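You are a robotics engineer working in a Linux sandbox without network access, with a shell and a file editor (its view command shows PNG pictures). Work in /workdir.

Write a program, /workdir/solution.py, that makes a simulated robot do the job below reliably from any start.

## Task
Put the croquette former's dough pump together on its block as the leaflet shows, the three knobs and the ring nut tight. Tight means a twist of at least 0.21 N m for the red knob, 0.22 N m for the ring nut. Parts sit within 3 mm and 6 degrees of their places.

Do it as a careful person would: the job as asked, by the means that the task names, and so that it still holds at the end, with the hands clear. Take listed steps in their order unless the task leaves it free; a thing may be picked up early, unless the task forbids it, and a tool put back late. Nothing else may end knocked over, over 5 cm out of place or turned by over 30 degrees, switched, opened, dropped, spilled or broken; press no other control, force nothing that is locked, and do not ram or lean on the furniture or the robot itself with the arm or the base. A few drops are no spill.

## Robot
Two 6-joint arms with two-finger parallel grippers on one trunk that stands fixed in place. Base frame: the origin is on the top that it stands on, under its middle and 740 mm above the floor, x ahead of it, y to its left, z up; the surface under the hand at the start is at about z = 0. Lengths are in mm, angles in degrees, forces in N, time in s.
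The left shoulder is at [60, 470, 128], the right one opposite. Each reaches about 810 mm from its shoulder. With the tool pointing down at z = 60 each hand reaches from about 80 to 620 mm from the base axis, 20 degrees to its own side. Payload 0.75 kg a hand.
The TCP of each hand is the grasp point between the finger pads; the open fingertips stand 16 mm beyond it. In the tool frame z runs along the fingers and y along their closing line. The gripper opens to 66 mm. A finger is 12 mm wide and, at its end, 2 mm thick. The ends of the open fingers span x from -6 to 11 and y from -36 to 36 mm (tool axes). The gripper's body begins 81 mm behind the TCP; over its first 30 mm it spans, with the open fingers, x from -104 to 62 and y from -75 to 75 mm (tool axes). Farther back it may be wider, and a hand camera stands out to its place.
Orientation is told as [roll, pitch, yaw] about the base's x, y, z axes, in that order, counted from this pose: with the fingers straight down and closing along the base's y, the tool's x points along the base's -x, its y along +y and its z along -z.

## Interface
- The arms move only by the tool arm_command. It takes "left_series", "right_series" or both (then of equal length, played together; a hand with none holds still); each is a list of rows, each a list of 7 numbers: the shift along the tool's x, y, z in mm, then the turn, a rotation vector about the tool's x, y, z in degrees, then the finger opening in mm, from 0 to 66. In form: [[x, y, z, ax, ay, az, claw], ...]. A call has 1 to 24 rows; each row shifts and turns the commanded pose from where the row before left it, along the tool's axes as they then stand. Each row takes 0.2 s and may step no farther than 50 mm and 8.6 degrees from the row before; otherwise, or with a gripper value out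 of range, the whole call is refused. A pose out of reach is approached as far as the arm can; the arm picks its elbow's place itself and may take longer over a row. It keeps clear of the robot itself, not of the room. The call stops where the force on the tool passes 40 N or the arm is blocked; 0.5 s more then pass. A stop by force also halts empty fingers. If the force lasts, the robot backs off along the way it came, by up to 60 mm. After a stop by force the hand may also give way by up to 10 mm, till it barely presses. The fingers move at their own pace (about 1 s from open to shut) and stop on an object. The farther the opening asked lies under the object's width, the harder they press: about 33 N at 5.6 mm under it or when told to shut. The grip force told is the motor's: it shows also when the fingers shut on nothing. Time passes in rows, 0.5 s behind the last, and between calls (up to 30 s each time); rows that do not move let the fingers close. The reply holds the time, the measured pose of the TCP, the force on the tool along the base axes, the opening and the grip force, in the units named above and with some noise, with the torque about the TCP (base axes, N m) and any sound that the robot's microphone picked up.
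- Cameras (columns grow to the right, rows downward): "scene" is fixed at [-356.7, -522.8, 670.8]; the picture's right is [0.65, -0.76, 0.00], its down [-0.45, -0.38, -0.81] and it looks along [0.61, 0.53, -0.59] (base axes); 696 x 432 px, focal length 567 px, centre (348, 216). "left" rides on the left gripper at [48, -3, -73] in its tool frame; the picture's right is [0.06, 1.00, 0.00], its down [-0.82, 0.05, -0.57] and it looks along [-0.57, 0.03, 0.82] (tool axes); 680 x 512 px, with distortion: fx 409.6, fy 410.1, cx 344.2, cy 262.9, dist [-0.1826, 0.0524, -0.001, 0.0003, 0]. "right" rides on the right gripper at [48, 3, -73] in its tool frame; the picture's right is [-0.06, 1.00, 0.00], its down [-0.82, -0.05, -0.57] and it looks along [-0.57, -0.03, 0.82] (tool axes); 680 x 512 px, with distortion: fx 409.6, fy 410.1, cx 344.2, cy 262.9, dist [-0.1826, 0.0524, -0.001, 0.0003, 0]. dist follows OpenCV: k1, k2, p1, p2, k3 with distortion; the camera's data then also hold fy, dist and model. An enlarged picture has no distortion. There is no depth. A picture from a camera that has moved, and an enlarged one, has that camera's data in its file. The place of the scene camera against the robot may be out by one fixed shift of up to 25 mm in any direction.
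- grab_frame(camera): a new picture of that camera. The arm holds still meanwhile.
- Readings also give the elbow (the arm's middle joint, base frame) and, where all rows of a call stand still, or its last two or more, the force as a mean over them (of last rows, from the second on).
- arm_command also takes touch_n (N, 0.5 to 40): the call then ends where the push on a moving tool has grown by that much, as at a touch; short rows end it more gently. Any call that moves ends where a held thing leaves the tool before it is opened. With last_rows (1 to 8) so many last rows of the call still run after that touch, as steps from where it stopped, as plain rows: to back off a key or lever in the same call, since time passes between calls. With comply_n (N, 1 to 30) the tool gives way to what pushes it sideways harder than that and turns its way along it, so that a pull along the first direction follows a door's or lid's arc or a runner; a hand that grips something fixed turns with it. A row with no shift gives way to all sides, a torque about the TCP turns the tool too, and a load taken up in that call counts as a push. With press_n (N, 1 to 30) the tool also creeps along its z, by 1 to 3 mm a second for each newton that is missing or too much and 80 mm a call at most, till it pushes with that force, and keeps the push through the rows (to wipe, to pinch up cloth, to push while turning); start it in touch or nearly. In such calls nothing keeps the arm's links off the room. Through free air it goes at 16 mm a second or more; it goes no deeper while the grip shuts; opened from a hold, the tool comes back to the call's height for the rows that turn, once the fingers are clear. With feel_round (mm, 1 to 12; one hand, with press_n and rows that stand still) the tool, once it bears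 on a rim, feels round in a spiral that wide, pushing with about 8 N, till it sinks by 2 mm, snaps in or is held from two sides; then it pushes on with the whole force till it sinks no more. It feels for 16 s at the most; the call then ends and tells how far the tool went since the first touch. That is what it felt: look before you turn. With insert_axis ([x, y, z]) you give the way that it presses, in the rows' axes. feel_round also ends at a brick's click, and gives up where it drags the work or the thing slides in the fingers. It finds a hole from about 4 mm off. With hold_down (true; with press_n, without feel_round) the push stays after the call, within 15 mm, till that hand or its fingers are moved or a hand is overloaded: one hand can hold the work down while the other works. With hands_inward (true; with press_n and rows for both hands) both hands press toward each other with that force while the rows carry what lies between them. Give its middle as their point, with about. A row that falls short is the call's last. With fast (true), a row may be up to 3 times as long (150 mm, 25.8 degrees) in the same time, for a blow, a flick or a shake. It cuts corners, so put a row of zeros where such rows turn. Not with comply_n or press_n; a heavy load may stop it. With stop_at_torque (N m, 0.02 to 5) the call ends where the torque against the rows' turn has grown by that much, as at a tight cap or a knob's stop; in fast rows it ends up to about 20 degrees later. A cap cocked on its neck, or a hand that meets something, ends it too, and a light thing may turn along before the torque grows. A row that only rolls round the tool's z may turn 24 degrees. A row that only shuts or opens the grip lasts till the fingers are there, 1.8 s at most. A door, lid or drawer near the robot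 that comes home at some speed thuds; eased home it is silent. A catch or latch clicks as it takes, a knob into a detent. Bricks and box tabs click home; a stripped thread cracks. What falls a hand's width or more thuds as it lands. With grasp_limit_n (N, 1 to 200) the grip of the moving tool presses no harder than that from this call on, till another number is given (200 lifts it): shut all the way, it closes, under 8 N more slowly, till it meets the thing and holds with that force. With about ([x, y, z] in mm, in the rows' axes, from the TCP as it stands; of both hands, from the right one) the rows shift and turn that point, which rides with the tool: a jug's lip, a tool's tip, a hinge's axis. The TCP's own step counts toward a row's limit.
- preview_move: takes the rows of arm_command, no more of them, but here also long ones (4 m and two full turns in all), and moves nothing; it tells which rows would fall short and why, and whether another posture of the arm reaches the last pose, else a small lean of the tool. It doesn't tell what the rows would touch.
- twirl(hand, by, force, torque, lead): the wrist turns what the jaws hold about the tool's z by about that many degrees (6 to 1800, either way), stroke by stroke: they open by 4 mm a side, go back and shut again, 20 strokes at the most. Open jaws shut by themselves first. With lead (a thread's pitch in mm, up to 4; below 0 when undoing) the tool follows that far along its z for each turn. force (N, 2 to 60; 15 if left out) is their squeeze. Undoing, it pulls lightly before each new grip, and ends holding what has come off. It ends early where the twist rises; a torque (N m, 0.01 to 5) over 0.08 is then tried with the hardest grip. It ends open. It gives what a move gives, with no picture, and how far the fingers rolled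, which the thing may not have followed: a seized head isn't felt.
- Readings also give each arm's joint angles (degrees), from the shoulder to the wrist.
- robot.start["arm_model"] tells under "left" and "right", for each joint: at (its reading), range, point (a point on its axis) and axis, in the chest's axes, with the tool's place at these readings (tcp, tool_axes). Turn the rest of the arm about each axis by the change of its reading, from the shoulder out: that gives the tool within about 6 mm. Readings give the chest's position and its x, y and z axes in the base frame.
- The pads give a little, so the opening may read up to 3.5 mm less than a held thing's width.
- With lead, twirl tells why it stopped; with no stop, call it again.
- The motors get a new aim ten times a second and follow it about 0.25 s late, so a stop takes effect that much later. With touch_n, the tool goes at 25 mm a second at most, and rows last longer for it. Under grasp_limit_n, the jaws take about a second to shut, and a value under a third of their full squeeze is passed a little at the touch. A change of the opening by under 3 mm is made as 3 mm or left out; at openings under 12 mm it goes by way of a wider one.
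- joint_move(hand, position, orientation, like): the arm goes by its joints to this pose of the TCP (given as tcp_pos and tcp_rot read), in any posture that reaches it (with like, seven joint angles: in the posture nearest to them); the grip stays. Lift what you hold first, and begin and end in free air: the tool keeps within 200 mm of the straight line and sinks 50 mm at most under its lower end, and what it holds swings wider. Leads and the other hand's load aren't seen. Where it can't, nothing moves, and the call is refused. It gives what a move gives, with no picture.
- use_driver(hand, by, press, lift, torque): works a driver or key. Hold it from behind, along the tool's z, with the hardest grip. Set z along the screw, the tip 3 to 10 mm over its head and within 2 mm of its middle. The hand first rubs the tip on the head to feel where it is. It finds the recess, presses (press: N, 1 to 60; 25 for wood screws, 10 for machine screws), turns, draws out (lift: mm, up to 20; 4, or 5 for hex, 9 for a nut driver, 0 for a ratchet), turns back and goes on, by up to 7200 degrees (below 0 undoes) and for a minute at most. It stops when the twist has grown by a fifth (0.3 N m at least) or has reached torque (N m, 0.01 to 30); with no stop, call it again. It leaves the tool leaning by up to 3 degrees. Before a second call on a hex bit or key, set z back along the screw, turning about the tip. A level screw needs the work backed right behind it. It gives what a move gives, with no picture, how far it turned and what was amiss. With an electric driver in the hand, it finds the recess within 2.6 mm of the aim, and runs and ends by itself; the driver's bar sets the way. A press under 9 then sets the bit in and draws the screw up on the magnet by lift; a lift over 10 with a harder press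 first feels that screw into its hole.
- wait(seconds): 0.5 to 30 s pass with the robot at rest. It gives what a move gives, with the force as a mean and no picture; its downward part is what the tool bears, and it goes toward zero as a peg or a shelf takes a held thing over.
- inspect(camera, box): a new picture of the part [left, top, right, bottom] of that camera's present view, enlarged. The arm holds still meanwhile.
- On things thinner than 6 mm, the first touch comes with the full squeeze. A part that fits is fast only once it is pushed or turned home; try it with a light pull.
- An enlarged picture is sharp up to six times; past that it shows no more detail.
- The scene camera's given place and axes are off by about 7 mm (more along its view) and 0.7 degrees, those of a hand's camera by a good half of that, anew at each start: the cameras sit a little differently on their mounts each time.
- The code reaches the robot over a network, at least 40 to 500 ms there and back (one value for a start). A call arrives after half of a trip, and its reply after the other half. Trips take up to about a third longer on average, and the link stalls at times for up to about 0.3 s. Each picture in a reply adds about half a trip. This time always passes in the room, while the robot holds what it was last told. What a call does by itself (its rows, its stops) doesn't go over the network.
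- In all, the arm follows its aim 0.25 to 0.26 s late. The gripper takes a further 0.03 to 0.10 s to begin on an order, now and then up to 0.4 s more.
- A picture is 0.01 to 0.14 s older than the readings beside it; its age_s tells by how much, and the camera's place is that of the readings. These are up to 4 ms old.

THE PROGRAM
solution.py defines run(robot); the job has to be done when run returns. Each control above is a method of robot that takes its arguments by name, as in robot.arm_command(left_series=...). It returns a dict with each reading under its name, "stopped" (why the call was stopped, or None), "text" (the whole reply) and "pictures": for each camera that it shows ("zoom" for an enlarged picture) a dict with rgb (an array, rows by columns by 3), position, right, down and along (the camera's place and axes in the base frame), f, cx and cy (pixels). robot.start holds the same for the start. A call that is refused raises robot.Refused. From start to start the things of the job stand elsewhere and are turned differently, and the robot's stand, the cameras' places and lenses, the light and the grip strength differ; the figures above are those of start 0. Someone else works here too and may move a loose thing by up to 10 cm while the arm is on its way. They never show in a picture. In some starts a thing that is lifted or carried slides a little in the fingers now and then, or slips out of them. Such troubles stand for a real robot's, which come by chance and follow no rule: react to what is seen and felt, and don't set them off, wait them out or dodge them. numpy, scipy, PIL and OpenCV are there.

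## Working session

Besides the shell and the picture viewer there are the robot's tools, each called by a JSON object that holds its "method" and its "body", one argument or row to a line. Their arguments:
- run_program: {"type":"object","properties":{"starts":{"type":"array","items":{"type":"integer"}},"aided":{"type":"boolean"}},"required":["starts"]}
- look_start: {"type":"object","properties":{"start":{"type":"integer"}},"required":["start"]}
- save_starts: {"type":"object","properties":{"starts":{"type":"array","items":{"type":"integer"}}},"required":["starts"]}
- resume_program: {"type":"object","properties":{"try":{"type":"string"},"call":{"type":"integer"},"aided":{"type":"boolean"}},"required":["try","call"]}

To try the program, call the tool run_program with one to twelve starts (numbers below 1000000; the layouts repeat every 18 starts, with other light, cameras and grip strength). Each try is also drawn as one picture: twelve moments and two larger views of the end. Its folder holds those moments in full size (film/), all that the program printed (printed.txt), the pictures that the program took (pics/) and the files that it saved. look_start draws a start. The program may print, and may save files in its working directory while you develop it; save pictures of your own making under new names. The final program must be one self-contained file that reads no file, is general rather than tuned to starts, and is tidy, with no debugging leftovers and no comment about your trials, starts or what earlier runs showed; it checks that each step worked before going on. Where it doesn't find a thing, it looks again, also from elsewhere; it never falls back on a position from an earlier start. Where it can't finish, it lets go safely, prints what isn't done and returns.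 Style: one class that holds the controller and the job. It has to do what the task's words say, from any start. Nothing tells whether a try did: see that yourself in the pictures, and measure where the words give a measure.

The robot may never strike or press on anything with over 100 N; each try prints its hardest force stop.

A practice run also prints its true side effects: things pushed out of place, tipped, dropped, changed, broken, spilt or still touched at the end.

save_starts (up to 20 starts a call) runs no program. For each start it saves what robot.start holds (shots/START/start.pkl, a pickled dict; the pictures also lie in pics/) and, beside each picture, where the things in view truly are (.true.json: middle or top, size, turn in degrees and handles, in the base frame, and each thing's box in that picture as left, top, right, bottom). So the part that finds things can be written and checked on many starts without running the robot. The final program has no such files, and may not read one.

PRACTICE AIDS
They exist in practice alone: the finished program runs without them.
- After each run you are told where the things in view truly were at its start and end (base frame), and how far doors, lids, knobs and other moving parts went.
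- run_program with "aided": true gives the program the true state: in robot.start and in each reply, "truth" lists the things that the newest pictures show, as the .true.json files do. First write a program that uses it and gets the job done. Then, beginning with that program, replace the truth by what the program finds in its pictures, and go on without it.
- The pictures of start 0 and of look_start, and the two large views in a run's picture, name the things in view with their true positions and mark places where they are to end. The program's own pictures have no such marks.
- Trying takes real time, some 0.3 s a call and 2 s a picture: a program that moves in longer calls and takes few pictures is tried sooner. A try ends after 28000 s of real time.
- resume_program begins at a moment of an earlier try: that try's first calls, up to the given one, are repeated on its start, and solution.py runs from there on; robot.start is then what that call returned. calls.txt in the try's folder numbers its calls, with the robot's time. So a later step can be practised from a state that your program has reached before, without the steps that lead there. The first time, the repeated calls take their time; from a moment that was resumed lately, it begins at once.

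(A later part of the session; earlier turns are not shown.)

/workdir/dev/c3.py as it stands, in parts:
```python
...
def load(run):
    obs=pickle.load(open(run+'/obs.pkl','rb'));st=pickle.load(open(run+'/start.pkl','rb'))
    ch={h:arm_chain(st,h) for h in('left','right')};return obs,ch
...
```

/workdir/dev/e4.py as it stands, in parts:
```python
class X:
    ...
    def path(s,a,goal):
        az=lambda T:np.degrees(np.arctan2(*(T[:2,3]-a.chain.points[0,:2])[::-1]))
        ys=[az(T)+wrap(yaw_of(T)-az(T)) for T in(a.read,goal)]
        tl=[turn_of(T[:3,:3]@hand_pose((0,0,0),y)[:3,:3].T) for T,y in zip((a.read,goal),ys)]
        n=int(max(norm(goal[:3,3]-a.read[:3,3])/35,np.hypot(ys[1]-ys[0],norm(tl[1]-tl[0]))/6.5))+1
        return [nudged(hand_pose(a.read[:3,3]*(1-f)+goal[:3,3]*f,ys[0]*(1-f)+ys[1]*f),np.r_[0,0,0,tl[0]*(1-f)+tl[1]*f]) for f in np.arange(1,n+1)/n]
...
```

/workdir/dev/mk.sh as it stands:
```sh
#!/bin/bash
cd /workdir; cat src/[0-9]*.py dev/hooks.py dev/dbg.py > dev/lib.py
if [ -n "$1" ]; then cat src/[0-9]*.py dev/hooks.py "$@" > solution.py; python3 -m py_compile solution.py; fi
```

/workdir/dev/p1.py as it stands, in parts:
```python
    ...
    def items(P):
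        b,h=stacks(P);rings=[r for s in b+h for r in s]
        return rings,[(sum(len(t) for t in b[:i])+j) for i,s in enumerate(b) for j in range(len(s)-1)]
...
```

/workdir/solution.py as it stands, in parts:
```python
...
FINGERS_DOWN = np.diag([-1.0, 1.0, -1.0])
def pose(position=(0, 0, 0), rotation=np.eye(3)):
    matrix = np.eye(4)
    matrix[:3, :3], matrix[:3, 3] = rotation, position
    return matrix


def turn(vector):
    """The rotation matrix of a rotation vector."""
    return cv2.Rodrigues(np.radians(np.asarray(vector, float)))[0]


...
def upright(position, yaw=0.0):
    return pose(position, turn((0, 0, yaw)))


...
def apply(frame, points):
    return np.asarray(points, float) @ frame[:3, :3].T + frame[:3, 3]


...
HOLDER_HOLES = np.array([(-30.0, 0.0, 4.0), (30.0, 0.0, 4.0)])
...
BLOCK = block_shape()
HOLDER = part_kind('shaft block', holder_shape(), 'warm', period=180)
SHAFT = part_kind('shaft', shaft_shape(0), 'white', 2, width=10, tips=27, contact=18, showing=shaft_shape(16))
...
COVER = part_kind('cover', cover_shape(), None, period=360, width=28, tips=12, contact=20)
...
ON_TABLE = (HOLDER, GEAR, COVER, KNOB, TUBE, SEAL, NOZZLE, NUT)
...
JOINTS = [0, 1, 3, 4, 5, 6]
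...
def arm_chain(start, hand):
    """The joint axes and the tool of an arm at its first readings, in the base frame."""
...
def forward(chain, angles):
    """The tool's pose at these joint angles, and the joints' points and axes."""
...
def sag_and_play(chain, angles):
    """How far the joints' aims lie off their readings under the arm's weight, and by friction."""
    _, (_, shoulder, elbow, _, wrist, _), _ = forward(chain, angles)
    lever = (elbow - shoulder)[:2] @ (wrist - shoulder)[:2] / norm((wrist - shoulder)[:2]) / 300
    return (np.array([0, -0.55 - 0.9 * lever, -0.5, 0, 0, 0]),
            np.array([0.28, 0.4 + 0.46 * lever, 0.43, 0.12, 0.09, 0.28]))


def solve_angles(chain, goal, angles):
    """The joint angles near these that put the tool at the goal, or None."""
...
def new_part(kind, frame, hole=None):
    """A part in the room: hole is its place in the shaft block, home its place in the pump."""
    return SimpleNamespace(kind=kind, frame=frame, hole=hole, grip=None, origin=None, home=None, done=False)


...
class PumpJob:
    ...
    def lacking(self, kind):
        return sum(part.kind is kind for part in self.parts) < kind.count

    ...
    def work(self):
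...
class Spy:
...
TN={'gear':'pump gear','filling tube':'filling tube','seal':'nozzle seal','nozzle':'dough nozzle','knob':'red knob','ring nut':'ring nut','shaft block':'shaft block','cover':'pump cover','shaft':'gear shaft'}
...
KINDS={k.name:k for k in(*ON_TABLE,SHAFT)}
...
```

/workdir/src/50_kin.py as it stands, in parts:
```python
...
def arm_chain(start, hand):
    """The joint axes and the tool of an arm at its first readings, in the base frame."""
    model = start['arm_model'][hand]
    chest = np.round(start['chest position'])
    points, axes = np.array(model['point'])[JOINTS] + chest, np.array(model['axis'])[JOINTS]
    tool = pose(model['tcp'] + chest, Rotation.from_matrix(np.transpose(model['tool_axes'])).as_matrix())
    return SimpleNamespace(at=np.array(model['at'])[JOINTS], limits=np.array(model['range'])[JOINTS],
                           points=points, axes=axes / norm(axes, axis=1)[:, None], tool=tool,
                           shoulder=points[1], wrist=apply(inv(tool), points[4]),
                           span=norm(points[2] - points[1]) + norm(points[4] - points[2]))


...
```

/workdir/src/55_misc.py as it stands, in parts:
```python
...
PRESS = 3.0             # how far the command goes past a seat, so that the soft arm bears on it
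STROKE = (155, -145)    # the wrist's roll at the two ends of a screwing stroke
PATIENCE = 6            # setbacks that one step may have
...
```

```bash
        return self.rows_to(arm, self.resting_command(arm, arm.angles))

    def set_fingers(self, arm, opening, **options):
        self.play(arm, [*self.ease(arm), (*STILL, min(WIDEST, opening))], **options)
        LOG('fingers', opening, arm.width)  # dev

    def roll(self, arm, angle, pause=0, **options):
        """Rolls the hand clockwise, seen from above; tells whether it got all the way."""
        count = int(abs(angle) / 23.9) + 1
        arm.command = arm.command - (0, 0, 0, 0, 0, angle)
        T0, q0 = arm.tool, arm.angles[5]  # dev
        arrived = self.play(arm, [(0, 0, 0, 0, 0, angle / count)] * count + [STILL] * pause, **options)
        LOG('roll %.0f did %.1f q6 %.0f' % (angle, q0 - arm.angles[5], arm.angles[5]), 'shift', arm.tool[:3, 3] - T0[:3, 3], 'M', arm.twist, 'F', arm.force, 'w', arm.width)  # dev
        return arrived

    # ------------------------------------------------------------ looking

    def look(self, arm):
        """A fresh picture from a hand, with what is needed to measure in it."""
        picture = self.robot.grab_frame(camera=arm.name)['pictures'][arm.name]
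        self.set_angles(arm, picture_pose(picture) @ inv(arm.given_mount), arm.angles)
        image = cv2.GaussianBlur(np.sqrt(picture['rgb'].astype(np.float32)), (0, 0), 0.7)
        grain = max(0.03, 0.7 * np.median(norm(image[:170, 2:] - image[:170, :-2], axis=2)))
        view = SimpleNamespace(arm=arm, angles=arm.angles, image=image, grain=grain, camera=arm.mount,
                               focal=np.array([picture['f'], picture['fy']]), distortion=arm.distortion,
                               centre=np.array([picture['cx'], picture['cy']]) - 0.5)
        fingers = [project(view, finger_shadow(arm.width, side)) for side in (-1, 1)]
        view.free = without(np.pad(np.ones(np.array(image.shape[:2]) - 8, np.float32), 4), fingers, 7)
        view.camera = arm.tool @ arm.mount
        view.rgb = picture['rgb']  # dev
        SAVE(self, view)  # dev
        return view

    @staticmethod
    def aimed_at(arm, point, distance, yaw, pitch=0.0, slant=20.0):
        """A tool pose whose camera has the point in sight, that many degrees off the fingers' direction."""
        tool = hand_pose((0, 0, 0), yaw, pitch)
        sight = turn((0, -slant, 0)) @ (0, 0, distance)
        return within_reach(arm.chain, pose(point - apply(tool, arm.mount[:3, 3] + sight), tool[:3, :3]))

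    def sight_block(self, view):
        """Looks for the bare block in a view and, if it shows, calibrates with it."""
        if self.block is None:
            area, yaws = ((150, 450), (-200, 200)), range(-180, 180, 5)
        else:
            area = self.block[:2, 3:] + (-50, 50)
            yaws = yaw_of(self.block) + np.array([-8, -4, 0, 4, 8])
        starts = search_level(view, BLOCK, BLOCK_Z, area, yaws)[:2]
        fits = [fit_shape(view, BLOCK, start, (30, 30, 30, 6, 6, 6), (14, 10, 7, 5, 3, 2, 2))
                for start in starts]
        fit = max(fits, key=lambda fit: fit.count)
        LOG('block', view.arm.name, round(fit.support, 2), fit.count, step_between(np.eye(4), fit.frame))  # dev
        if fit.support < 0.6 or fit.count < 150:
            return False
        spread = 4 * inv(fit.information + 1e-6 * np.eye(6)) + np.diag([0.4] * 3 + [0.08] * 3) ** 2
        self.sightings.append(SimpleNamespace(arm=view.arm, angles=view.angles, block=inv(view.camera) @ fit.frame,
                                              weight=inv(np.linalg.cholesky(spread))))
        self.calibrate(fit.frame if self.block is None else self.block)
        return True

    def calibrate(self, block):
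        """Finds the joint offsets, camera mounts and block pose that explain all sightings best."""
        doubt = np.tile([2.0] * 6 + [4.0] * 3 + [0.4] * 3, 2)

        def misfit(values):
            self.block = upright((*values[:2], 0), values[2])
            for arm, own in zip(self.arms, values[3:].reshape(2, 12)):
                arm.offsets, arm.mount = own[:6], nudged(arm.given_mount, own[6:])
            return np.r_[values[3:] / doubt, *(
                seen.weight @ step_between(self.block, self.camera_at(seen.arm, seen.angles) @ seen.block)
                for seen in self.sightings)]

        known = [np.r_[arm.offsets, step_between(arm.given_mount, arm.mount)] for arm in self.arms]
        best = least_squares(misfit, np.r_[block[:2, 3], yaw_of(block), *known], x_scale='jac', ftol=1e-3)
        misfit(best.x)
        LOG('calib', best.x, 'rms', np.sqrt(np.mean(best.fun[24:] ** 2)).round(2))  # dev
        for arm in self.arms:
            arm.tool = forward(arm.chain, arm.angles + arm.offsets)[0]

    @staticmethod
    def camera_at(arm, angles):
        return forward(arm.chain, angles + arm.offsets)[0] @ arm.mount

    @staticmethod
    def lookouts(arm, table):
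        return [hand_pose((x, y * arm.side, z), yaw * arm.side, pitch) for (x, y, z), yaw, pitch in table]

    def look_from(self, arm, tool):
        self.make_room(arm)
        arm.opening = WIDEST
        self.travel(arm, tool)
        return self.look(arm)

    def gauge_arm(self, arm):
        """Looks at the block from several sides."""
        for turned, pitch, distance in ((-70, 0, 230), (-35, -35, 290), (0, 0, 170), (25, -15, 240), (65, 0, 220)):
            centre = apply(self.block, (0, 20 * arm.side, 30))
            yaw = bearing_of(arm.chain, centre) + turned * arm.side
            self.sight_block(self.look_from(arm, self.aimed_at(arm, centre, distance, yaw, pitch)))
E
cat > src/62_where.py <<'E'

    # ------------------------------------------------------------ what stands where

    def survey(self):
        """Calibrates both arms and finds the block, the leaflet and the parts."""
        views = []
        for arm in self.arms[::-1]:
            own = [self.look_from(arm, tool) for tool in self.lookouts(arm, SURVEY)]
            second = (self.look_from(arm, tool) for tool in self.lookouts(arm, SECOND_SURVEY))
            if not any(map(self.sight_block, own)) and self.block is None and not any(map(self.sight_block, second)):
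                raise Setback('the pump block was not found')
            self.gauge_arm(arm)
            views += own
        for view in views:
            view.camera = self.camera_at(view.arm, view.angles)
            self.sight_block(view)
        for view in views:
            view.camera = self.camera_at(view.arm, view.angles)
        self.leaflet = find_leaflet(views)
        self.note_parts(views)
        for arm, tool in ((arm, tool) for arm in self.arms for tool in self.lookouts(arm, SECOND_SURVEY)):
            if any(map(self.lacking, ON_TABLE)):
                self.note_parts([self.look_from(arm, tool)])
        GAUGE(self)  # dev
        LOG([(p.kind.name, *p.frame[:2, 3].round().tolist()) for p in self.parts])  # dev

    def table_part(self, view):
        """The part of a view that shows the table, without the leaflet and the pump."""
        hidden = outlines_of(view, BLOCK, self.block)
        hidden += [outline for part in self.parts if part.home
                   for outline in outlines_of(view, part.kind.shape, part.frame)]
        if self.leaflet is not None:
            paper = leaflet_face(np.linspace(-215, 215, 12), [[0], [130], [270]])
            hidden.append(hull(project(view, apply(self.leaflet, np.r_[paper, [(195, -215, 0), (195, 215, 0)]]))))
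        return without(view.free * area_mask(view, WORK_AREA), hidden, 3)

    def spot(self, views, kinds):
        """The parts of these kinds that the views show on the table, the surest first."""
        fits = []
        for view in views:
            free = self.table_part(view)
            colours = colour_masks(view, free)
            for kind in kinds:
                found = spot_cover(view, free) if kind is COVER else spot_by_colour(view, kind, free, colours)
                fits += [(fit.score, kind, fit.frame) for fit in found if fit.score > (0.6 if kind is COVER else 0.38)]
        return [new_part(kind, upright((*frame[:2, 3], 0), yaw_of(frame)))
                for _, kind, frame in sorted(fits, key=lambda entry: -entry[0])]

    def note_parts(self, views):
        """Adds what the views show of the parts whose whereabouts are not known."""
        def same_spot(part, other):
            reach = max(22, 0.8 * part.kind.radius * (other.kind is part.kind))
            return norm(part.frame[:2, 3] - other.frame[:2, 3]) < reach

        seen = list(self.parts)
        for part in self.spot(views, [kind for kind in ON_TABLE if kind is not COVER or self.lacking(kind)]):
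            in_vain = sum(same_spot(part, other) for other in self.missed if other.kind is part.kind)
            if in_vain > 1 or any(same_spot(part, other) for other in seen):
                continue
            seen.append(part)
            LOG('spotted', part.kind.name, part.frame[:2, 3], self.lacking(part.kind))  # dev
            if self.lacking(part.kind):
                self.parts.append(part)
                if part.kind is HOLDER:
                    self.parts += [new_part(SHAFT, part.frame @ pose(hole), hole) for hole in HOLDER_HOLES]

    def lacking(self, kind):
        return sum(part.kind is kind for part in self.parts) < kind.count

    def loose(self, kind):
        return [part for part in self.parts if part.kind is kind and part.home is None]

    def forget(self, part, reason):
        """Strikes a part off that is not where it should be, along with what stands in it."""
        self.parts = [other for other in self.parts
                      if other is not part and (part.kind is not HOLDER or other.hole is None)]
        self.missed.append(part)
        raise Setback(f'the {part.kind.name} {reason}')

    def search(self, kind):
        """Looks for a part: round where it was last known, then all over the table."""
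        points, close = self.obstacles(), []
        for part in [part for part in self.missed if part.kind is kind][-1:]:
            point = part.frame[:3, 3] * (1, 1, 0)
            arm = self.arms[int(point[1] < self.block[1, 3])]
            close = [(arm, self.aimed_at(arm, point, 300, bearing_of(arm.chain, point) + turned, slant=28))
                     for turned in (0, -90, 90)]
        far = [(arm, tool) for table in (SURVEY, SECOND_SURVEY) for arm in self.arms
               for tool in self.lookouts(arm, table)]
        for arm, tool in close + far:
            if self.lacking(kind) and self.strain(arm, tool, WIDEST, points) < np.inf:
                self.note_parts([self.look_from(arm, tool)])

    def obstacles(self, but=None):
        """Points on everything that a hand has to keep clear of."""
        points = [apply(self.block, BLOCK.rims[::3, :3])]
        points += lathe((48, 20), (48, 45), *((25, z) for z in range(60, 400, 30)))
        for arm in self.arms:
            points += lathe((100, 15), (80, 50), (80, 90), (60, 130), centre=arm.chain.shoulder[:2])
        if self.leaflet is not None:
            points.append(apply(self.leaflet, leaflet_face(np.linspace(-214, 214, 30), np.c_[0:271:15])))
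            points.append(apply(self.leaflet, [(x, y, 0) for x in range(0, 200, 15) for y in (-214, 214)]))
        points += [apply(part.frame, part.kind.shape.rims[::4, :3]) for part in self.parts if part is not but]
        return np.vstack(points)
E
python3 - <<'E'
s=open('/workdir/src/65_plan.py').read()
s='\n'+s[s.index('    # ------------------------------------------------------------ planning'):]
def sub(old,new):
    global s
    assert old in s,old[:50];s=s.replace(old,new)
sub("""        self.move(arm, *self.route(arm, arm.tool, goal, self.obstacles(arm.held)))
""","""        self.move(arm, *(self.route(arm, arm.tool, goal, self.obstacles(arm.held)) if self.parts else [goal]))
""")
sub("""            rest = hand_pose((260, 390 * arm.side, 200), -20 * arm.side)
            (self.travel if self.parts else self.move)(arm, rest)
""","""            self.travel(arm, hand_pose((260, 390 * arm.side, 200), -20 * arm.side))
""")
sub("aims = [arm.command, *(path[i] + sag_and_play(arm.chain, path[i])[0] for i in chosen)]","aims = [arm.command, *(self.resting_command(arm, path[i]) for i in chosen)]")
s=s.replace('targets','places').replace('target','place')
sub("""    @staticmethod
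    def hover_over(""","""    def staging_places(self, part, places):
        \"\"\"Free spots on the table from which an arm could take a part to one of the places upright.\"\"\"
        kind, points = part.kind, self.obstacles(part)

        def least_strain(arm, frame):
            return min(self.strain(arm, grasp_pose(kind, frame, yaw, 0), kind.width + 16, points)
                       for yaw in range(-180, 180, 45))

        arm = min(self.arms, key=lambda arm: min(least_strain(arm, place.frame) for place in places))
        spots = [upright((x, y * arm.side, 0)) for x in range(120, 481, 40) for y in range(-60, 221, 40)]
        spots = [spot for spot in spots if norm(points[:, :2] - spot[:2, 3], axis=1).min() > kind.radius + 25
                 and norm(spot[:2, 3] - part.frame[:2, 3]) > 40 and least_strain(arm, spot) < 2]
        spots.sort(key=lambda spot: norm(spot[:2, 3] - self.arms[arm.side > 0].chain.shoulder[:2]))
        return [new_place(spot, 10) for spot in spots[:4]]

    def plan(self, kind, places):
        \"\"\"How to take a part to one of the places or, failing that, to hand it over by way of the table.\"\"\"
        parts = self.loose(kind)
        option = self.choose(self.options(parts, places, bool(kind.pitch)))
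        for part in parts:
            option = option or self.choose(self.options([part], self.staging_places(part, places), False))
        if option is None:
            raise Setback(f'no hand can get at the {kind.name}')
        return option

    @staticmethod
    def hover_over(""")
open('/workdir/src/65_plan.py','w').write(s)
s=open('/workdir/src/45_find.py').read()
sub("def spot_cover(view, free, area):","def spot_cover(view, free):");sub("8.0, area, range","8.0, WORK_AREA, range")
open('/workdir/src/45_find.py','w').write(s)
s=open('/workdir/src/40_vision.py').read()
sub("def edge_field(","""def best_fit(view, shape, starts, doubt, reaches=(8, 5, 3, 2, 2), free=None):
    return max((fit_shape(view, shape, start, doubt, reaches, free) for start in starts),
               key=lambda fit: fit.support * min(fit.count, 40))


def edge_field(""")
sub("\n\n\n\ndef seen_from","\n\n\ndef seen_from")
open('/workdir/src/40_vision.py','w').write(s)
E
cat > src/70_hand.py <<'E'

    # ------------------------------------------------------------ handling a part

    def examine(self, part, view):
        """Measures a loose part in a close view, and strikes it off if it is not there."""
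        shape, start = part.kind.shape, part.frame
        doubt, reaches = (4, 4, 0.2, 0.25, 0.25, 8), (14, 9, 5, 3, 2, 2)
        if part.hole is not None:
            holder = self.loose(HOLDER)[0]
            self.examine(holder, view)
            shape, start = part.kind.showing, holder.frame @ pose(part.hole)
            doubt, reaches = (1, 1, 0.5, 0.3, 0.3, 1), (4, 3, 2)
        fit = fit_shape(view, shape, start, doubt, reaches)
        LOG('examine', part.kind.name, '%.2f' % fit.support, fit.count, step_between(start, fit.frame))  # dev
        DRAW(view, shape, fit.frame)  # dev
        CHECK(self, part.kind, fit.frame)  # dev
        if fit.support < 0.45:
            self.forget(part, 'is not where it was')
        part.frame = fit.frame

    def pick(self, option):
        arm, part, kind = option.arm, option.part, option.part.kind
        arm.opening = min(WIDEST, kind.width + 16)
        self.travel(arm, self.hover_over(arm, kind, grasp_pose(kind, part.frame, option.yaw, option.pitch)))
        self.examine(part, self.look(arm))
        grasp = grasp_pose(kind, part.frame, option.yaw, option.pitch)
        self.move(arm, grasp @ pose((0, 0, -3)), stride=12)
        self.settle(arm, grasp)
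        if kind is SEAL:
            self.move(arm, lifted(grasp, -PRESS), stride=2, free=False)
        grip = inv(arm.tool) @ part.frame
        self.set_fingers(arm, 0, grasp_limit_n=kind.squeeze)
        if not kind.width - 6 < arm.width < kind.width + 3:
            raise Setback(f'the fingers missed the {kind.name}')
        grip[1, 3] = 0
        if part.hole is not None or part.frame[2, 3] < 2:
            part.origin = new_place(part.frame, 10 if part.hole is None else 21, kind is COVER, hole=part.hole)
        arm.held, part.grip, part.hole = part, grip, None
        self.move(arm, within_reach(arm.chain, lifted(arm.tool, 22), 1), stride=8)

    def measure_load(self, arm, view):
        """Measures how the part sits in the fingers, where it may have slid or swung."""
        part, doubt = arm.held, (1.5, 0.6, 1.2, 0.6, 1.5, 3)
        close = seen_from(view, arm.tool)
        fit = fit_shape(close, part.kind.shape, part.grip, doubt, (9, 6, 4, 3, 2, 2))
        LOG('load', part.kind.name, '%.2f' % fit.support, fit.count, step_between(part.grip, fit.frame))  # dev
        if fit.support < 0.7:
            pads = pose((2.5, 0, FINGERTIPS - part.kind.contact / 2))
            starts = [pads @ pose((x, 0, z), turn((0, swing, 0))) @ inv(pads) @ part.grip
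                      for x in (-3, 0, 3) for z in (-3, 0, 3, 7) for swing in (0, -10, 10)]
            other = best_fit(close, part.kind.shape, starts, doubt, (6, 4, 3, 2, 2))
            LOG('load wide', part.kind.name, '%.2f' % other.support, other.count, step_between(part.grip, other.frame))  # dev
            fit = other if other.support > fit.support + 0.06 else fit
        DRAW(view, part.kind.shape, arm.tool @ fit.frame)  # dev
        CHECK(self, part.kind, arm.tool @ fit.frame)  # dev
        part.grip = fit.frame

    def block_seen(self, arm, view):
        """The block's pose as this view has it, which takes in what the calibration misses here."""
        hidden = outlines_of(view, arm.held.kind.shape, arm.tool @ arm.held.grip)
        hidden += [outline for part in self.parts if part.home
                   for outline in outlines_of(view, part.kind.showing, part.frame)]
        free = without(view.free, hidden, 3)
        fit = fit_shape(view, BLOCK, self.block, (1, 1, 0.8, 0.2, 0.2, 0.3), (5, 3, 2, 2), free)
        LOG('block here', '%.2f' % fit.support, fit.count, step_between(self.block, fit.frame))  # dev
        DRAW(view, BLOCK, fit.frame, free)  # dev
        return fit.frame if fit.support > 0.5 and fit.count > 30 else self.block

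    @staticmethod
    def holding_at(arm, frame, keyed, yaw):
        """The tool pose that has the held part at frame, with the hand turned near to yaw."""
        period, grip = arm.held.kind.period, arm.held.grip
        spin = wrap(yaw - yaw_of(frame @ inv(grip)))
        if keyed:
            spin = period * np.round(spin / period)
        return frame @ upright((0, 0, 0), spin) @ inv(grip)

    def line_up(self, arm, place, yaw, aside):
        """Brings the held part just over a place; gives the tool pose that has it seated."""
        seated = self.holding_at(arm, place.frame, place.keyed, yaw)
        for _ in range(3):
            self.settle(arm, lifted(seated, place.rise + 2), arm.held.grip[:3, 3], 2.5)
            view = self.look(arm)
            self.measure_load(arm, view)
            frame = self.block_seen(arm, view) @ inv(self.block) @ place.frame if place.step else place.frame
            seated = self.holding_at(arm, frame, place.keyed, yaw) @ pose((*aside, 0))
            miss = step_between(lifted(seated, place.rise) @ arm.held.grip, arm.tool @ arm.held.grip)
            LOG('miss', miss)  # dev
            if norm(miss[:2]) < 3 and norm(miss[3:]) < 3:
                break
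        self.settle(arm, lifted(seated, place.rise - 1), arm.held.grip[:3, 3], 0.7)
        return seated

    def lower(self, arm, seated, rise):
        """Lowers the held part in stages, so as not to lean on it if it catches; True if it goes home."""
        foot = arm.held.grip[:3, 3]
        for height in np.linspace(rise, -PRESS, int(rise / 10) + 2)[1:]:
            self.move(arm, lifted(seated, height), stride=3, free=False)
            to_go = apply(arm.tool, foot)[2] - apply(seated, foot)[2]
            LOG('to go %.1f of %.1f' % (to_go, height), (apply(arm.tool, foot) - apply(seated, foot))[:2])  # dev
            if to_go > max(6, height + 5):
                return False
        return True

    def put(self, arm, place, yaw):
        """Seats the held part at a place, aiming a little aside each time that it catches."""
        seated = self.holding_at(arm, place.frame, place.keyed, yaw)
        self.travel(arm, lifted(seated, place.rise + 6))
        for aside in ((0, 0), (0, 0), (1, 0), (-1, 0), (0, 1), (0, -1)):
            seated = self.line_up(arm, place, yaw, aside)
            if self.lower(arm, seated, place.rise):
                return seated
            LOG('CAUGHT')  # dev
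            self.move(arm, lifted(seated, place.rise + 4), stride=8)
        raise Setback(f'the {arm.held.kind.name} does not go into its place')

    def let_go(self, arm, kind):
        """Opens the fingers and lifts them clear of the part."""
        part, arm.held = arm.held, None
        if part:
            part.frame = arm.tool @ part.grip
        self.set_fingers(arm, kind.width + 10)
        clear = max(32, kind.shape.height - kind.tips + 12)
        self.move(arm, within_reach(arm.chain, lifted(arm.tool, clear), 3), stride=15)

    def set_down(self, arm, place, yaw):
        """Stands the held part on the table, or in the shaft block."""
        part = arm.held
        self.put(arm, place, yaw)
        self.let_go(arm, part.kind)
        part.frame, part.hole = pose(place.frame[:3, 3], turn((0, 0, yaw_of(part.frame)))), place.hole

    def height_in_pump(self, arm, part, place):
        """Looks at a part that was let go at a place; gives its foot's height over where it is to end."""
        kind, step, view = part.kind, place.step, self.look(arm)
        final = lifted(place.frame, step.final - step.release)
        if kind is SEAL:
            CHECK(self, kind, final)  # dev
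            if colour_share(view, kind, final) < 0.1:
                self.forget(part, 'is not in its place')
            part.frame = final
            return 0.0
        turns = (0,) if kind.period in (0, 360) else np.arange(0, kind.period, 15)
        starts = [lifted(final, height) @ upright((0, 0, 0), spin)
                  for height in np.arange(0, step.entry - step.final + 4, 4) for spin in turns]
        fit = best_fit(view, kind.showing, starts, (1.5, 1.5, 2, 1, 1, 6), (8, 5, 3, 2))
        LOG('in pump', kind.name, '%.2f' % fit.support, fit.count, step_between(final, fit.frame))  # dev
        DRAW(view, kind.showing, fit.frame)  # dev
        CHECK(self, kind, fit.frame)  # dev
        if fit.support < 0.45:
            self.forget(part, 'is not in its place')
        part.frame = fit.frame
        if norm(fit.frame[:2, 3] - final[:2, 3]) > 3 or tilt_of(fit.frame) > 5:
            return np.inf
        return fit.frame[2, 3] - final[2, 3]

    # ------------------------------------------------------------ screwing

    def start_thread(self, arm, seated):
        """Turns the held part about its own axis, bearing on it, so that its thread takes."""
        grip = arm.held.grip
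        angle = min(150, arm.angles[5] - STROKE[1])
        turning = [lifted(seated, -PRESS) @ grip @ upright((0, 0, 0), -spin) @ inv(grip)
                   for spin in np.linspace(0, angle, 7)[1:]]
        self.move(arm, *turning, free=False)

    def stroke(self, arm, kind, frame):
        """Takes a new, light grip and turns till the wrist's roll ends or the part resists."""
        def centre():
            self.settle(arm, grasp_pose(kind, frame, yaw_of(arm.tool), 0), within=1.6)

        if arm.opening == 0:
            self.set_fingers(arm, kind.width + 10)
        centre()
        self.roll(arm, -60 * np.floor((STROKE[0] + 8 - arm.angles[5]) / 60))
        centre()
        self.set_fingers(arm, 0, grasp_limit_n=11)
        if not kind.width - 6 < arm.width < kind.width + 4:
            raise Setback(f'the fingers missed the {kind.name}')
        return self.roll(arm, min(300, arm.angles[5] - STROKE[1]), stop_at_torque=0.12)

    def tighten(self, arm, twist):
        """Turns on in small steps with the full grip; True once the wrist bears that twist."""
        self.set_fingers(arm, 0, grasp_limit_n=FULL_GRIP)
        for _ in range(12):
            if arm.angles[5] < STROKE[1] - 22:
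                break
            self.roll(arm, 3.5, pause=2)
            if arm.twist > twist:
                return True
        return False

    def screw_home(self, part):
        """Screws a started part down and tight, and checks that it has come down all the way."""
        kind, place, arm = part.kind, part.home, part.home.arm
        self.make_room(arm)
        arm.opening = kind.width + 10
        frame = pose((*place.frame[:2, 3], part.frame[2, 3]))
        self.travel(arm, grasp_pose(kind, lifted(frame, 32), yaw_of(arm.tool), 0)) if arm.parked else None
        self.move(arm, grasp_pose(kind, frame, yaw_of(arm.tool), 0), stride=12)
        drags, tight = [], False
        for _ in range(int((frame[2, 3] - place.step.final) / kind.pitch * 360 / 290) + 5):
            ran_free = self.stroke(arm, kind, frame)
            drags += [arm.twist] * ran_free
            frame[2, 3] = max(place.step.final, frame[2, 3] - ran_free * kind.pitch * 300 / 360)
            tight = not ran_free and self.tighten(arm, 1.55 * kind.tight + max(0.06, np.mean(drags or [0])))
            if tight:
                break
        self.let_go(arm, kind)
        height = self.height_in_pump(arm, part, place)
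        part.done = tight and height < 3
        if not part.done:
            if height > place.step.release - place.step.final - 1:
                part.home = None
            raise Setback(f'the {kind.name} did not screw down')
E
cat > src/80_job.py <<'E'

    # ------------------------------------------------------------ the job

    def open_places(self, step):
        """The places of a step that have no part yet."""
        fitted = [part for part in self.parts if part.kind is step.kind and part.home]
        meshing = step.kind is GEAR and bool(fitted)
        yaw = GEAR.period / 2 - yaw_of(inv(self.block) @ fitted[0].frame) if meshing else 0
        return [new_place(self.block @ upright((*spot, step.release), yaw), step.entry - step.release + 5,
                          meshing or step.kind is COVER, step, index)
                for index, spot in enumerate(step.spots) if all(part.home.index != index for part in fitted)]

    def fit_part(self, step):
        """Takes one part to its place in the pump, or on its way there, and checks that it sits."""
        kind = step.kind
        if not self.loose(kind):
            self.search(HOLDER if kind is SHAFT else kind)
            if not self.loose(kind):
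                raise Setback(f'no {kind.name} was found')
        option = self.plan(kind, self.open_places(step))
        arm, part, place = option.arm, option.part, option.place
        self.pick(option)
        if place.step is None:
            self.set_down(arm, place, option.end_yaw)
            return
        seated = self.put(arm, place, option.end_yaw)
        if kind.pitch:
            self.start_thread(arm, seated)
        self.let_go(arm, kind)
        allowed = 3.5 + (step.release - step.final if kind.pitch else 0)
        if self.height_in_pump(arm, part, place) > allowed:
            raise Setback(f'the {kind.name} does not sit right')
        part.home, part.done, place.arm = place, not kind.pitch, arm

    def free_hands(self):
        """Puts back what a hand holds, and opens fingers that are shut."""
        for arm in self.arms:
            if arm.held:
                self.set_down(arm, arm.held.origin, yaw_of(arm.tool))
            elif arm.opening == 0:
                self.set_fingers(arm, arm.width + 12)

    def unfinished(self, step):
        return len(step.spots) - sum(part.done for part in self.parts if part.kind is step.kind)

    def do_step(self, step):
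        for _ in range(3 * len(step.spots) + PATIENCE):
            started = [part for part in self.parts if part.home and not part.done]
            try:
                self.free_hands()
                if started:
                    self.screw_home(started[0])
                else:
                    self.fit_part(step)
            except Setback as setback:
                print(f'Setback: {setback}.')
                LOG('SETBACK', setback)  # dev
            STATE(self, step.kind.name)  # dev
            if not self.unfinished(step):
                return
        raise Setback(f'the {step.kind.name} could not be fitted')

    def stand_back(self):
        """Leaves both hands empty and clear of the work."""
        for action in (self.free_hands, *(partial(self.park, arm) for arm in self.arms)):
            try:
                action()
            except (Setback, self.robot.Refused) as trouble:
                print(f'Could not stand back: {trouble}.')

    def work(self):
        try:
            self.survey()
            STATE(self, 'survey')  # dev
            for step in STEPS:
                self.do_step(step)
        except (Setback, self.robot.Refused) as trouble:
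            print(f'Stopped: {trouble}.')
        self.stand_back()
        left = [f'{self.unfinished(step)} x {step.kind.name}' for step in STEPS if self.unfinished(step)]
        print(f'Not done: {", ".join(left)}.' if left else 'The pump is put together.')
E
cat > src/90_run.py <<'E'


def run(robot):
    PumpJob(robot).work()
E
sed -i 's/from functools import lru_cache/from functools import lru_cache, partial/' src/00_head.py
python3 - <<'E'
s=open('/workdir/src/45_find.py').read()
s=s.replace("def overlap(first, second):",'''def colour_share(view, kind, frame):
    """How much of a part's outline at this pose is filled with its colour."""
    outline = 1 - without(np.ones_like(view.free), outlines_of(view, kind.shape, frame), 0)
    share = (colour_masks(view, view.free)[kind.colour] * outline).sum() / (outline.sum() + 1)
    LOG('colour share', kind.name, share)  # dev
    return share


def overlap(first, second):''')
open('/workdir/src/45_find.py','w').write(s)
E
cat >> dev/hooks.py <<'E'
MOVES=[]
def MOVED(arm,before,path,way,free,n):
    sag,play=sag_and_play(arm.chain,path[-1])
    MOVES.append(dict(arm=arm.name,before=before,goal=path[-1],end=arm.angles,way=way,free=free,n=n,sag=sag,play=play,friction=arm.friction,held=getattr(getattr(arm.held,'kind',None),'name',None),t=LAST.get('t'),call=CALLS[0]))
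    if len(MOVES)%5==0: pickle.dump(MOVES,open('moves.pkl','wb'))
E
cat > dev/whole.py <<'E'
def run(robot):
    try: PumpJob(Spy(robot)).work()
    except Exception: LOG(traceback.format_exc());print('CRASH',traceback.format_exc()[-400:])
    pickle.dump(MOVES,open('moves.pkl','wb'))
E
python3 - <<'E'
s=open('/workdir/dev/hooks.py').read()
s=s.replace("def persistent_id(s,o): return next((n for n,k in KINDS.items() if o is k),None)","def persistent_id(s,o): return 'step%d'%[t is o for t in STEPS].index(True) if isinstance(o,Step) else next((n for n,k in KINDS.items() if o is k),None)")
s=s.replace("def persistent_load(s,n): return KINDS[n]","def persistent_load(s,n): return STEPS[int(n[4:])] if n.startswith('step') else KINDS[n]")
open('/workdir/dev/hooks.py','w').write(s)
E
bash dev/mk.sh dev/whole.py; python3 -m pyflakes solution.py 2>&1 | head
```

```text
python3.13: No module named pyflakes
```

```bash
cd /workdir && ls shots | tr '\n' ' '; cat > dev/fake3.py <<'E'
import sys,pickle,os,json,glob
sys.path.insert(0,'/workdir');os.makedirs('/tmp/fake',exist_ok=True);os.chdir('/tmp/fake')
import solution as S
from solution import *
class Fake:
    class Refused(Exception): pass
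    def __init__(s,n):
        s.start=pickle.load(open(f'/workdir/shots/{n}/start.pkl','rb'));s.r=dict(s.start);s.ch={h:arm_chain(s.start,h) for h in('left','right')};s.t=0;s.hint=0;s.strokes=0;s.r['stopped']=None;s.r['text']=''
        s.q={h:np.array(s.r[h+'_joint angles'])[JOINTS] for h in s.ch};s.c={h:s.q[h]+sag_and_play(s.ch[h],s.q[h])[0] for h in s.ch}
    def arm_command(s,**k):
        s.r['stopped']=None
        for h in s.ch:
            rows=k.get(h+'_series',[]);assert len(rows)<=24
            for row in rows:
                assert norm(row[:3])<=50 and (norm(row[3:6])<=8.6 or (norm(row[:5])==0 and abs(row[5])<=24)),row
                c=solve_angles(s.ch[h],forward(s.ch[h],s.c[h])[0]@pose(row[:3],turn(row[3:6])),s.c[h]);assert c is not None,'IK'
                s.c[h]=c;sag,play=sag_and_play(s.ch[h],s.q[h])
                for _ in range(2): s.q[h]=np.clip(s.q[h],c-sag-play,c-sag+play);sag,play=sag_and_play(s.ch[h],s.q[h])
                s.r[h+'_gripper_width']=row[6] or s.hint;s.t+=.2
            q=np.zeros(7);q[JOINTS]=s.q[h];T=forward(s.ch[h],s.q[h])[0]
            s.r[h+'_joint angles']=q;s.r[h+'_tcp_pos']=T[:3,3];s.r[h+'_tcp_rot']=Rotation.from_matrix(T[:3,:3]@FINGERS_DOWN).as_euler('xyz',degrees=True)
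            s.r[h+'_wrist_torque']=[0,0,0.5 if s.strokes==0 else 0.05]
            if 'stop_at_torque' in k and rows:
                s.strokes=(s.strokes+1)%4
                if s.strokes==0: s.r['stopped']='torque';s.r[h+'_wrist_torque']=[0,0,.5]
        s.t+=.5;s.r['t']=s.t;return dict(s.r)
    def preview_move(s,**k): return dict(text='')
S.fit_shape=lambda view,shape,start,*a,**k:SimpleNamespace(frame=start,support=0.9-0.001*start[2,3],count=99)
S.colour_share=lambda *a:1;S.DRAW=S.CHECK=S.STATE=lambda *a:None;S.outlines_of=lambda *a:[]
class Job(PumpJob):
    def look(s,arm): return SimpleNamespace(camera=np.eye(4),free=np.ones((4,4)))
    def pick(s,o):
        s.robot.r.hint=o.part.kind.width;print('  ',o.part.kind.name,o.arm.name[0],'%.1f'%o.cost,o.pitch,'RELAY %s'%o.place.frame[:2,3] if o.place.step is None else '',end=';');super().pick(o)
    def screw_home(s,p): s.robot.r.hint=p.kind.width;super().screw_home(p)
    def survey(s):
        T={}
        for f in glob.glob(f'/workdir/shots/{s.n}/**/*.true.json',recursive=True):
            d=json.load(open(f))
            for t in (d if isinstance(d,list) else d['things']): T[t['name'],*t['centre']]=t
        inv_={v:KINDS[k] for k,v in TN.items()}
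        for t in T.values():
            if t['name']=='leaflet': s.leaflet=upright((*t['centre'][:2],0),t['yaw']+90)@pose((-96,0,0));continue
            k=inv_[t['name']]
            if k is SHAFT: continue
            F=upright((*t['centre'][:2],0),t['yaw']+90*(k is COVER))@pose((-44.5*(k is COVER),0,0));s.parts.append(new_part(k,F))
            if k is HOLDER: s.parts+=[new_part(SHAFT,F@pose(h),h) for h in HOLDER_HOLES]
        def room(b): return min(norm(apply(p.frame,p.kind.shape.rims[:,:3])[:,None,:2]-(BLOCK.rims[::5,:2]+b),axis=2).min() for p in s.parts)
        b=max([(307,3),(307,50),(257,50),(257,0)],key=room);s.block=upright((*b,0));print('start',s.n,b,[k.name for k in ON_TABLE if s.lacking(k)],end=':')
    def search(s,kind): pass
for n in map(int,sys.argv[1:]):
    f=Fake(n);j=Job(Spy(f));j.n=n;t0=time.time();j.work();print('   t',round(f.t),'cpu',round(time.time()-t0))
E
(python3 dev/fake3.py 0 1 2 3 4 5 6 7 8 > /tmp/a.txt 2>&1 & python3 dev/fake3.py 9 10 11 12 13 14 15 16 17 > /tmp/b.txt 2>&1; wait); cat /tmp/a.txt /tmp/b.txt | cut -c1-600
```

```text
0 1 10 11 12 13 14 15 16 17 2 3 4 5 6 7 8 9 start 0 (307, 50) []:   shaft r 1.0 0 ;   shaft r 1.7 -7 ;   gear r 1.7 0 ;   gear r 5.4 -14 ;   cover l 2.8 0 ;   knob l 0.0 0 ;Setback: the knob did not screw down.
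   knob l 0.0 0 ;Setback: the knob did not screw down.
   knob l 0.0 0 ;Setback: the knob did not screw down.
   filling tube l 2.1 -7 ;   seal r 7.1 -7 ;   nozzle r 6.5 -14 ;   ring nut r 4.9 21 RELAY [ 160. -180.];   ring nut r 0.8 0 ;Traceback (most recent call last):
  File "/workdir/dev/fake3.py", line 51, in <module>
    f=Fake(n);j=Job(Spy(f));j.n=n;t0=time.time();j.work();print('   t',round(f.t),'cpu',round(time.time()-t0))
                                                 ~~~~~~^^
  File "/workdir/solution.py", line 1485, in work
    self.do_step(step)
    ~~~~~~~~~~~~^^^^^^
  File "/workdir/solution.py", line 1461, in do_step
    self.screw_home(started[0])
    ~~~~~~~~~~~~~~~^^^^^^^^^^^^
  File "/workdir/dev/fake3.py", line 34, in screw_home
    def screw_home(s,p): s.robot.r.hint=p.kind.width;super().screw_home(p)
                                                     ~~~~~~~~~~~~~~~~~~^^^
  File "/workdir/solution.py", line 1397, in screw_home
    ran_free = self.stroke(arm, kind, frame)
  File "/workdir/solution.py", line 1367, in stroke
    self.set_fingers(arm, kind.width + 10)
    ~~~~~~~~~~~~~~~~^^^^^^^^^^^^^^^^^^^^^^
  File "/workdir/solution.py", line 858, in set_fingers
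    self.play(arm, [*self.ease(arm), (*STILL, min(WIDEST, opening))], **options)
    ~~~~~~~~~^^^^^^^^^^^^^^^^^^^^^^^^^^^^^^^^^^^^^^^^^^^^^^^^^^^^^^^^^^^^^^^^^^^
  File "/workdir/solution.py", line 777, in play
    reply = self.robot.arm_command(**{f'{arm.name}_series': series[first:first + 24]}, **options)
  File "/workdir/solution.py", line 1512, in g
    CALLS[0]+=1;r=f(**k)
                  ~^^^^^
  File "/workdir/dev/fake3.py", line 15, in arm_command
    assert norm(row[:3])<=50 and (norm(row[3:6])<=8.6 or (norm(row[:5])==0 and abs(row[5])<=24)),row
           ^^^^^^^^^^^^^^^^^^^^^^^^^^^^^^^^^^^^^^^^^^^^^^^^^^^^^^^^^^^^^^^^^^^^^^^^^^^^^^^^^^^^^
AssertionError: [-0.007547859331225482, -0.0365661436735536, 5.505408779526988e-06, 0.023503782358251554, -3.744569543683249e-05, 29.945014628276134, 0.0]
start 9 (257, 50) ['ring nut']:   shaft r 1.0 0 ;   shaft r 1.5 -7 ;   gear l 1.7 0 ;   gear r 2.0 -7 ;   cover l 1.5 -7 ;   knob l 0.0 0 ;Setback: the knob did not screw down.
   knob l 0.0 0 ;Setback: the knob did not screw down.
   knob l 0.2 0 ;Setback: the knob did not screw down.
   filling tube l 1.0 0 ;   seal r 6.4 0 ;   nozzle r 3.3 0 ;Setback: no ring nut was found.
Setback: no ring nut was found.
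Setback: no ring nut was found.
Setback: no ring nut was found.
Setback: no ring nut was found.
Setback: no ring nut was found.
Setback: no ring nut was found.
Setback: no ring nut was found.
Setback: no ring nut was found.
Stopped: the ring nut could not be fitted.
Not done: 1 x ring nut.
   t 577 cpu 8
start 10 (307, 3) []:   shaft r 0.9 0 ;   shaft r 1.0 0 ;   gear r 1.7 0 ;   gear r 2.4 -7 ;   cover l 8.4 -28 ;   knob l 0.0 0 ;Setback: the knob did not screw down.
   knob l 0.0 0 ;Setback: the knob did not screw down.
   knob r 3.6 14 RELAY [ 200. -180.];   knob r 0.0 0 ;Traceback (most recent call last):
  File "/workdir/dev/fake3.py", line 51, in <module>
    f=Fake(n);j=Job(Spy(f));j.n=n;t0=time.time();j.work();print('   t',round(f.t),'cpu',round(time.time()-t0))
                                                 ~~~~~~^^
  File "/workdir/solution.py", line 1485, in work
    self.do_step(step)
    ~~~~~~~~~~~~^^^^^^
  File "/workdir/solution.py", line 1461, in do_step
    self.screw_home(started[0])
    ~~~~~~~~~~~~~~~^^^^^^^^^^^^
  File "/workdir/dev/fake3.py", line 34, in screw_home
    def screw_home(s,p): s.robot.r.hint=p.kind.width;super().screw_home(p)
                                                     ~~~~~~~~~~~~~~~~~~^^^
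  File "/workdir/solution.py", line 1397, in screw_home
    ran_free = self.stroke(arm, kind, frame)
  File "/workdir/solution.py", line 1367, in stroke
    self.set_fingers(arm, kind.width + 10)
    ~~~~~~~~~~~~~~~~^^^^^^^^^^^^^^^^^^^^^^
  File "/workdir/solution.py", line 858, in set_fingers
    self.play(arm, [*self.ease(arm), (*STILL, min(WIDEST, opening))], **options)
    ~~~~~~~~~^^^^^^^^^^^^^^^^^^^^^^^^^^^^^^^^^^^^^^^^^^^^^^^^^^^^^^^^^^^^^^^^^^^
  File "/workdir/solution.py", line 777, in play
    reply = self.robot.arm_command(**{f'{arm.name}_series': series[first:first + 24]}, **options)
  File "/workdir/solution.py", line 1512, in g
    CALLS[0]+=1;r=f(**k)
                  ~^^^^^
  File "/workdir/dev/fake3.py", line 15, in arm_command
    assert norm(row[:3])<=50 and (norm(row[3:6])<=8.6 or (norm(row[:5])==0 and abs(row[5])<=24)),row
           ^^^^^^^^^^^^^^^^^^^^^^^^^^^^^^^^^^^^^^^^^^^^^^^^^^^^^^^^^^^^^^^^^^^^^^^^^^^^^^^^^^^^^
AssertionError: [0.006557251889233839, -0.032874813414650816, -5.76445373212664e-06, 0.02999783457728691, -0.0008240541215745721, 37.178037259343775, 0.0]
```

```bash
cd /workdir && cat > dev/ed.py <<'E'
def sub(fn,old,new,count=1):
    fn='/workdir/src/'+fn;s=open(fn).read();assert old in s,(fn,old[:60]);open(fn,'w').write(s.replace(old,new,count))
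E
python3 - <<'E'
import sys;sys.path.insert(0,'/workdir/dev')
from ed import sub
sub('50_kin.py',"shoulder=points[1], wrist=apply(inv(tool), points[4]),","shoulder=points[1], wrist=apply(inv(tool), points[4]),\n                           clockwise=np.sign(axes[5] @ tool[:3, 2]),")
sub('60_arm.py',"""        arm.tool = forward(arm.chain, arm.angles + arm.offsets)[0]

    def take""","""        arm.tool = forward(arm.chain, arm.angles + arm.offsets)[0]
        arm.roll = arm.chain.clockwise * arm.angles[5]

    def take""")
sub('60_arm.py',"arm.command = arm.command - (0, 0, 0, 0, 0, angle)","arm.command = arm.command + (0, 0, 0, 0, 0, arm.chain.clockwise * angle)")
sub('60_arm.py',"T0, q0 = arm.tool, arm.angles[5]","T0, q0 = arm.tool, arm.roll")
sub('60_arm.py',"(angle, q0 - arm.angles[5], arm.angles[5])","(angle, arm.roll - q0, arm.roll)")
sub('55_misc.py',"STROKE = (155, -145)    # the wrist's roll at the two ends of a screwing stroke","STROKE = (-163, 145)    # the wrist's roll between which a screwing stroke runs")
sub('70_hand.py',"min(150, arm.angles[5] - STROKE[1])","min(150, STROKE[1] - arm.roll)")
sub('70_hand.py',"-60 * np.floor((STROKE[0] + 8 - arm.angles[5]) / 60)","-60 * np.floor((arm.roll - STROKE[0]) / 60)")
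sub('70_hand.py',"min(300, arm.angles[5] - STROKE[1])","STROKE[1] - arm.roll")
sub('70_hand.py',"if arm.angles[5] < STROKE[1] - 22:","if arm.roll > STROKE[1] + 22:")
E
bash dev/mk.sh dev/whole.py; python3 dev/fake3.py 0 | head -3; grep -n -E "roll|in pump|SETB" /tmp/fake/out.txt | head -40 | cut -c1-150
```

```text
start 0 (307, 50) []:   shaft r 1.0 0 ;   shaft r 1.7 -7 ;   gear r 1.7 0 ;   gear r 5.4 -14 ;   cover l 2.8 0 ;   knob l 0.0 0 ;Setback: the knob did not screw down.
   knob l 0.0 0 ;Setback: the knob did not screw down.
   knob l 0.0 0 ;Setback: the knob did not screw down.
24:[14 25s] in pump shaft 0.90 99 [0. 0. 0. 0. 0. 0.]
47:[27 48s] in pump shaft 0.90 99 [0. 0. 0. 0. 0. 0.]
71:[43 78s] in pump gear 0.88 99 [0. 0. 0. 0. 0. 0.]
95:[58 107s] in pump gear 0.88 99 [0. 0. 0. 0. 0. 0.]
118:[73 138s] in pump cover 0.86 99 [0. 0. 0. 0. 0. 0.]
137:[87 170s] in pump knob 0.85 99 [0. 0. 0. 0. 0. 0.]
139:[89 175s] roll -300 did -299.7 q6 -155 shift [0.12 0.   0.  ] M 0.5 F [0.0, 0.2, -0.4] w 40.0
141:[91 179s] roll 300 did 299.5 q6 145 shift [-0.13  0.   -0.  ] M 0.5 F [0.0, 0.2, -0.4] w 30
143:[93 183s] roll -300 did -299.7 q6 -155 shift [0.12 0.   0.  ] M 0.05 F [0.0, 0.2, -0.4] w 40.0
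145:[95 187s] roll 300 did 299.7 q6 145 shift [-0.12  0.   -0.  ] M 0.05 F [0.0, 0.2, -0.4] w 30
147:[97 191s] roll -300 did -299.7 q6 -155 shift [0.12 0.   0.  ] M 0.05 F [0.0, 0.2, -0.4] w 40.0
149:[99 195s] roll 300 did 299.7 q6 145 shift [-0.12  0.   -0.  ] M 0.05 F [0.0, 0.2, -0.4] w 30
151:[101 199s] roll -300 did -299.7 q6 -155 shift [0.12 0.   0.  ] M 0.05 F [0.0, 0.2, -0.4] w 40.0
154:[103 203s] roll 300 did 299.7 q6 145 shift [-0.12  0.   -0.  ] M 0.5 F [0.0, 0.2, -0.4] w 30
156:[105 205s] roll 4 did 3.5 q6 148 shift [0.01 0.   0.  ] M 0.5 F [0.0, 0.2, -0.4] w 30
157:[106 206s] roll 4 did 3.5 q6 152 shift [0.01 0.   0.  ] M 0.5 F [0.0, 0.2, -0.4] w 30
158:[107 207s] roll 4 did 3.5 q6 155 shift [0.01 0.   0.  ] M 0.5 F [0.0, 0.2, -0.4] w 30
159:[108 209s] roll 4 did 3.5 q6 159 shift [0.01 0.   0.  ] M 0.5 F [0.0, 0.2, -0.4] w 30
160:[109 210s] roll 4 did 3.5 q6 162 shift [0.01 0.   0.  ] M 0.5 F [0.0, 0.2, -0.4] w 30
161:[110 211s] roll 4 did 3.5 q6 166 shift [0.01 0.   0.  ] M 0.5 F [0.0, 0.2, -0.4] w 30
162:[111 212s] roll 4 did 3.5 q6 169 shift [0.01 0.   0.  ] M 0.5 F [0.0, 0.2, -0.4] w 30
164:[113 216s] roll -300 did -299.4 q6 -130 shift [ 0.11 -0.05  0.  ] M 0.5 F [0.0, 0.2, -0.4] w 40.0
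166:[115 220s] roll 275 did 275.1 q6 145 shift [-0.16  0.04 -0.  ] M 0.5 F [0.0, 0.2, -0.4] w 30
169:[117 222s] in pump knob 0.85 99 [0. 0. 0. 0. 0. 0.]
170:[117 222s] SETBACK the knob did not screw down
172:[119 227s] roll -300 did -299.4 q6 -154 shift [0.12 0.   0.  ] M 0.05 F [0.0, 0.2, -0.4] w 40.0
174:[121 231s] roll 299 did 299.4 q6 145 shift [-0.12  0.   -0.  ] M 0.05 F [0.0, 0.2, -0.4] w 30
176:[123 235s] roll -300 did -299.4 q6 -154 shift [0.12 0.   0.  ] M 0.05 F [0.0, 0.2, -0.4] w 40.0
178:[125 239s] roll 299 did 299.4 q6 145 shift [-0.12  0.   -0.  ] M 0.05 F [0.0, 0.2, -0.4] w 30
180:[127 243s] roll -300 did -299.4 q6 -154 shift [0.12 0.   0.  ] M 0.05 F [0.0, 0.2, -0.4] w 40.0
183:[129 247s] roll 299 did 299.4 q6 145 shift [-0.12  0.   -0.  ] M 0.5 F [0.0, 0.2, -0.4] w 30
185:[131 249s] roll 4 did 3.5 q6 148 shift [0.01 0.   0.  ] M 0.5 F [0.0, 0.2, -0.4] w 30
188:[133 252s] in pump knob 0.85 99 [0. 0. 0. 0. 0. 0.]
207:[147 284s] in pump knob 0.85 99 [0. 0. 0. 0. 0. 0.]
209:[149 290s] roll -300 did -299.7 q6 -155 shift [0.1  0.04 0.  ] M 0.5 F [0.0, 0.2, -0.4] w 40.0
211:[151 294s] roll 300 did 299.4 q6 145 shift [-0.14  0.01 -0.  ] M 0.5 F [0.0, 0.2, -0.4] w 30
213:[153 298s] roll -300 did -299.7 q6 -155 shift [0.11 0.03 0.  ] M 0.05 F [0.0, 0.2, -0.4] w 40.0
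215:[155 302s] roll 300 did 299.7 q6 145 shift [-0.13  0.   -0.  ] M 0.05 F [0.0, 0.2, -0.4] w 30
217:[157 306s] roll -300 did -299.7 q6 -155 shift [0.11 0.03 0.  ] M 0.05 F [0.0, 0.2, -0.4] w 40.0
219:[159 310s] roll 300 did 299.7 q6 145 shift [-0.13  0.   -0.  ] M 0.05 F [0.0, 0.2, -0.4] w 30
```

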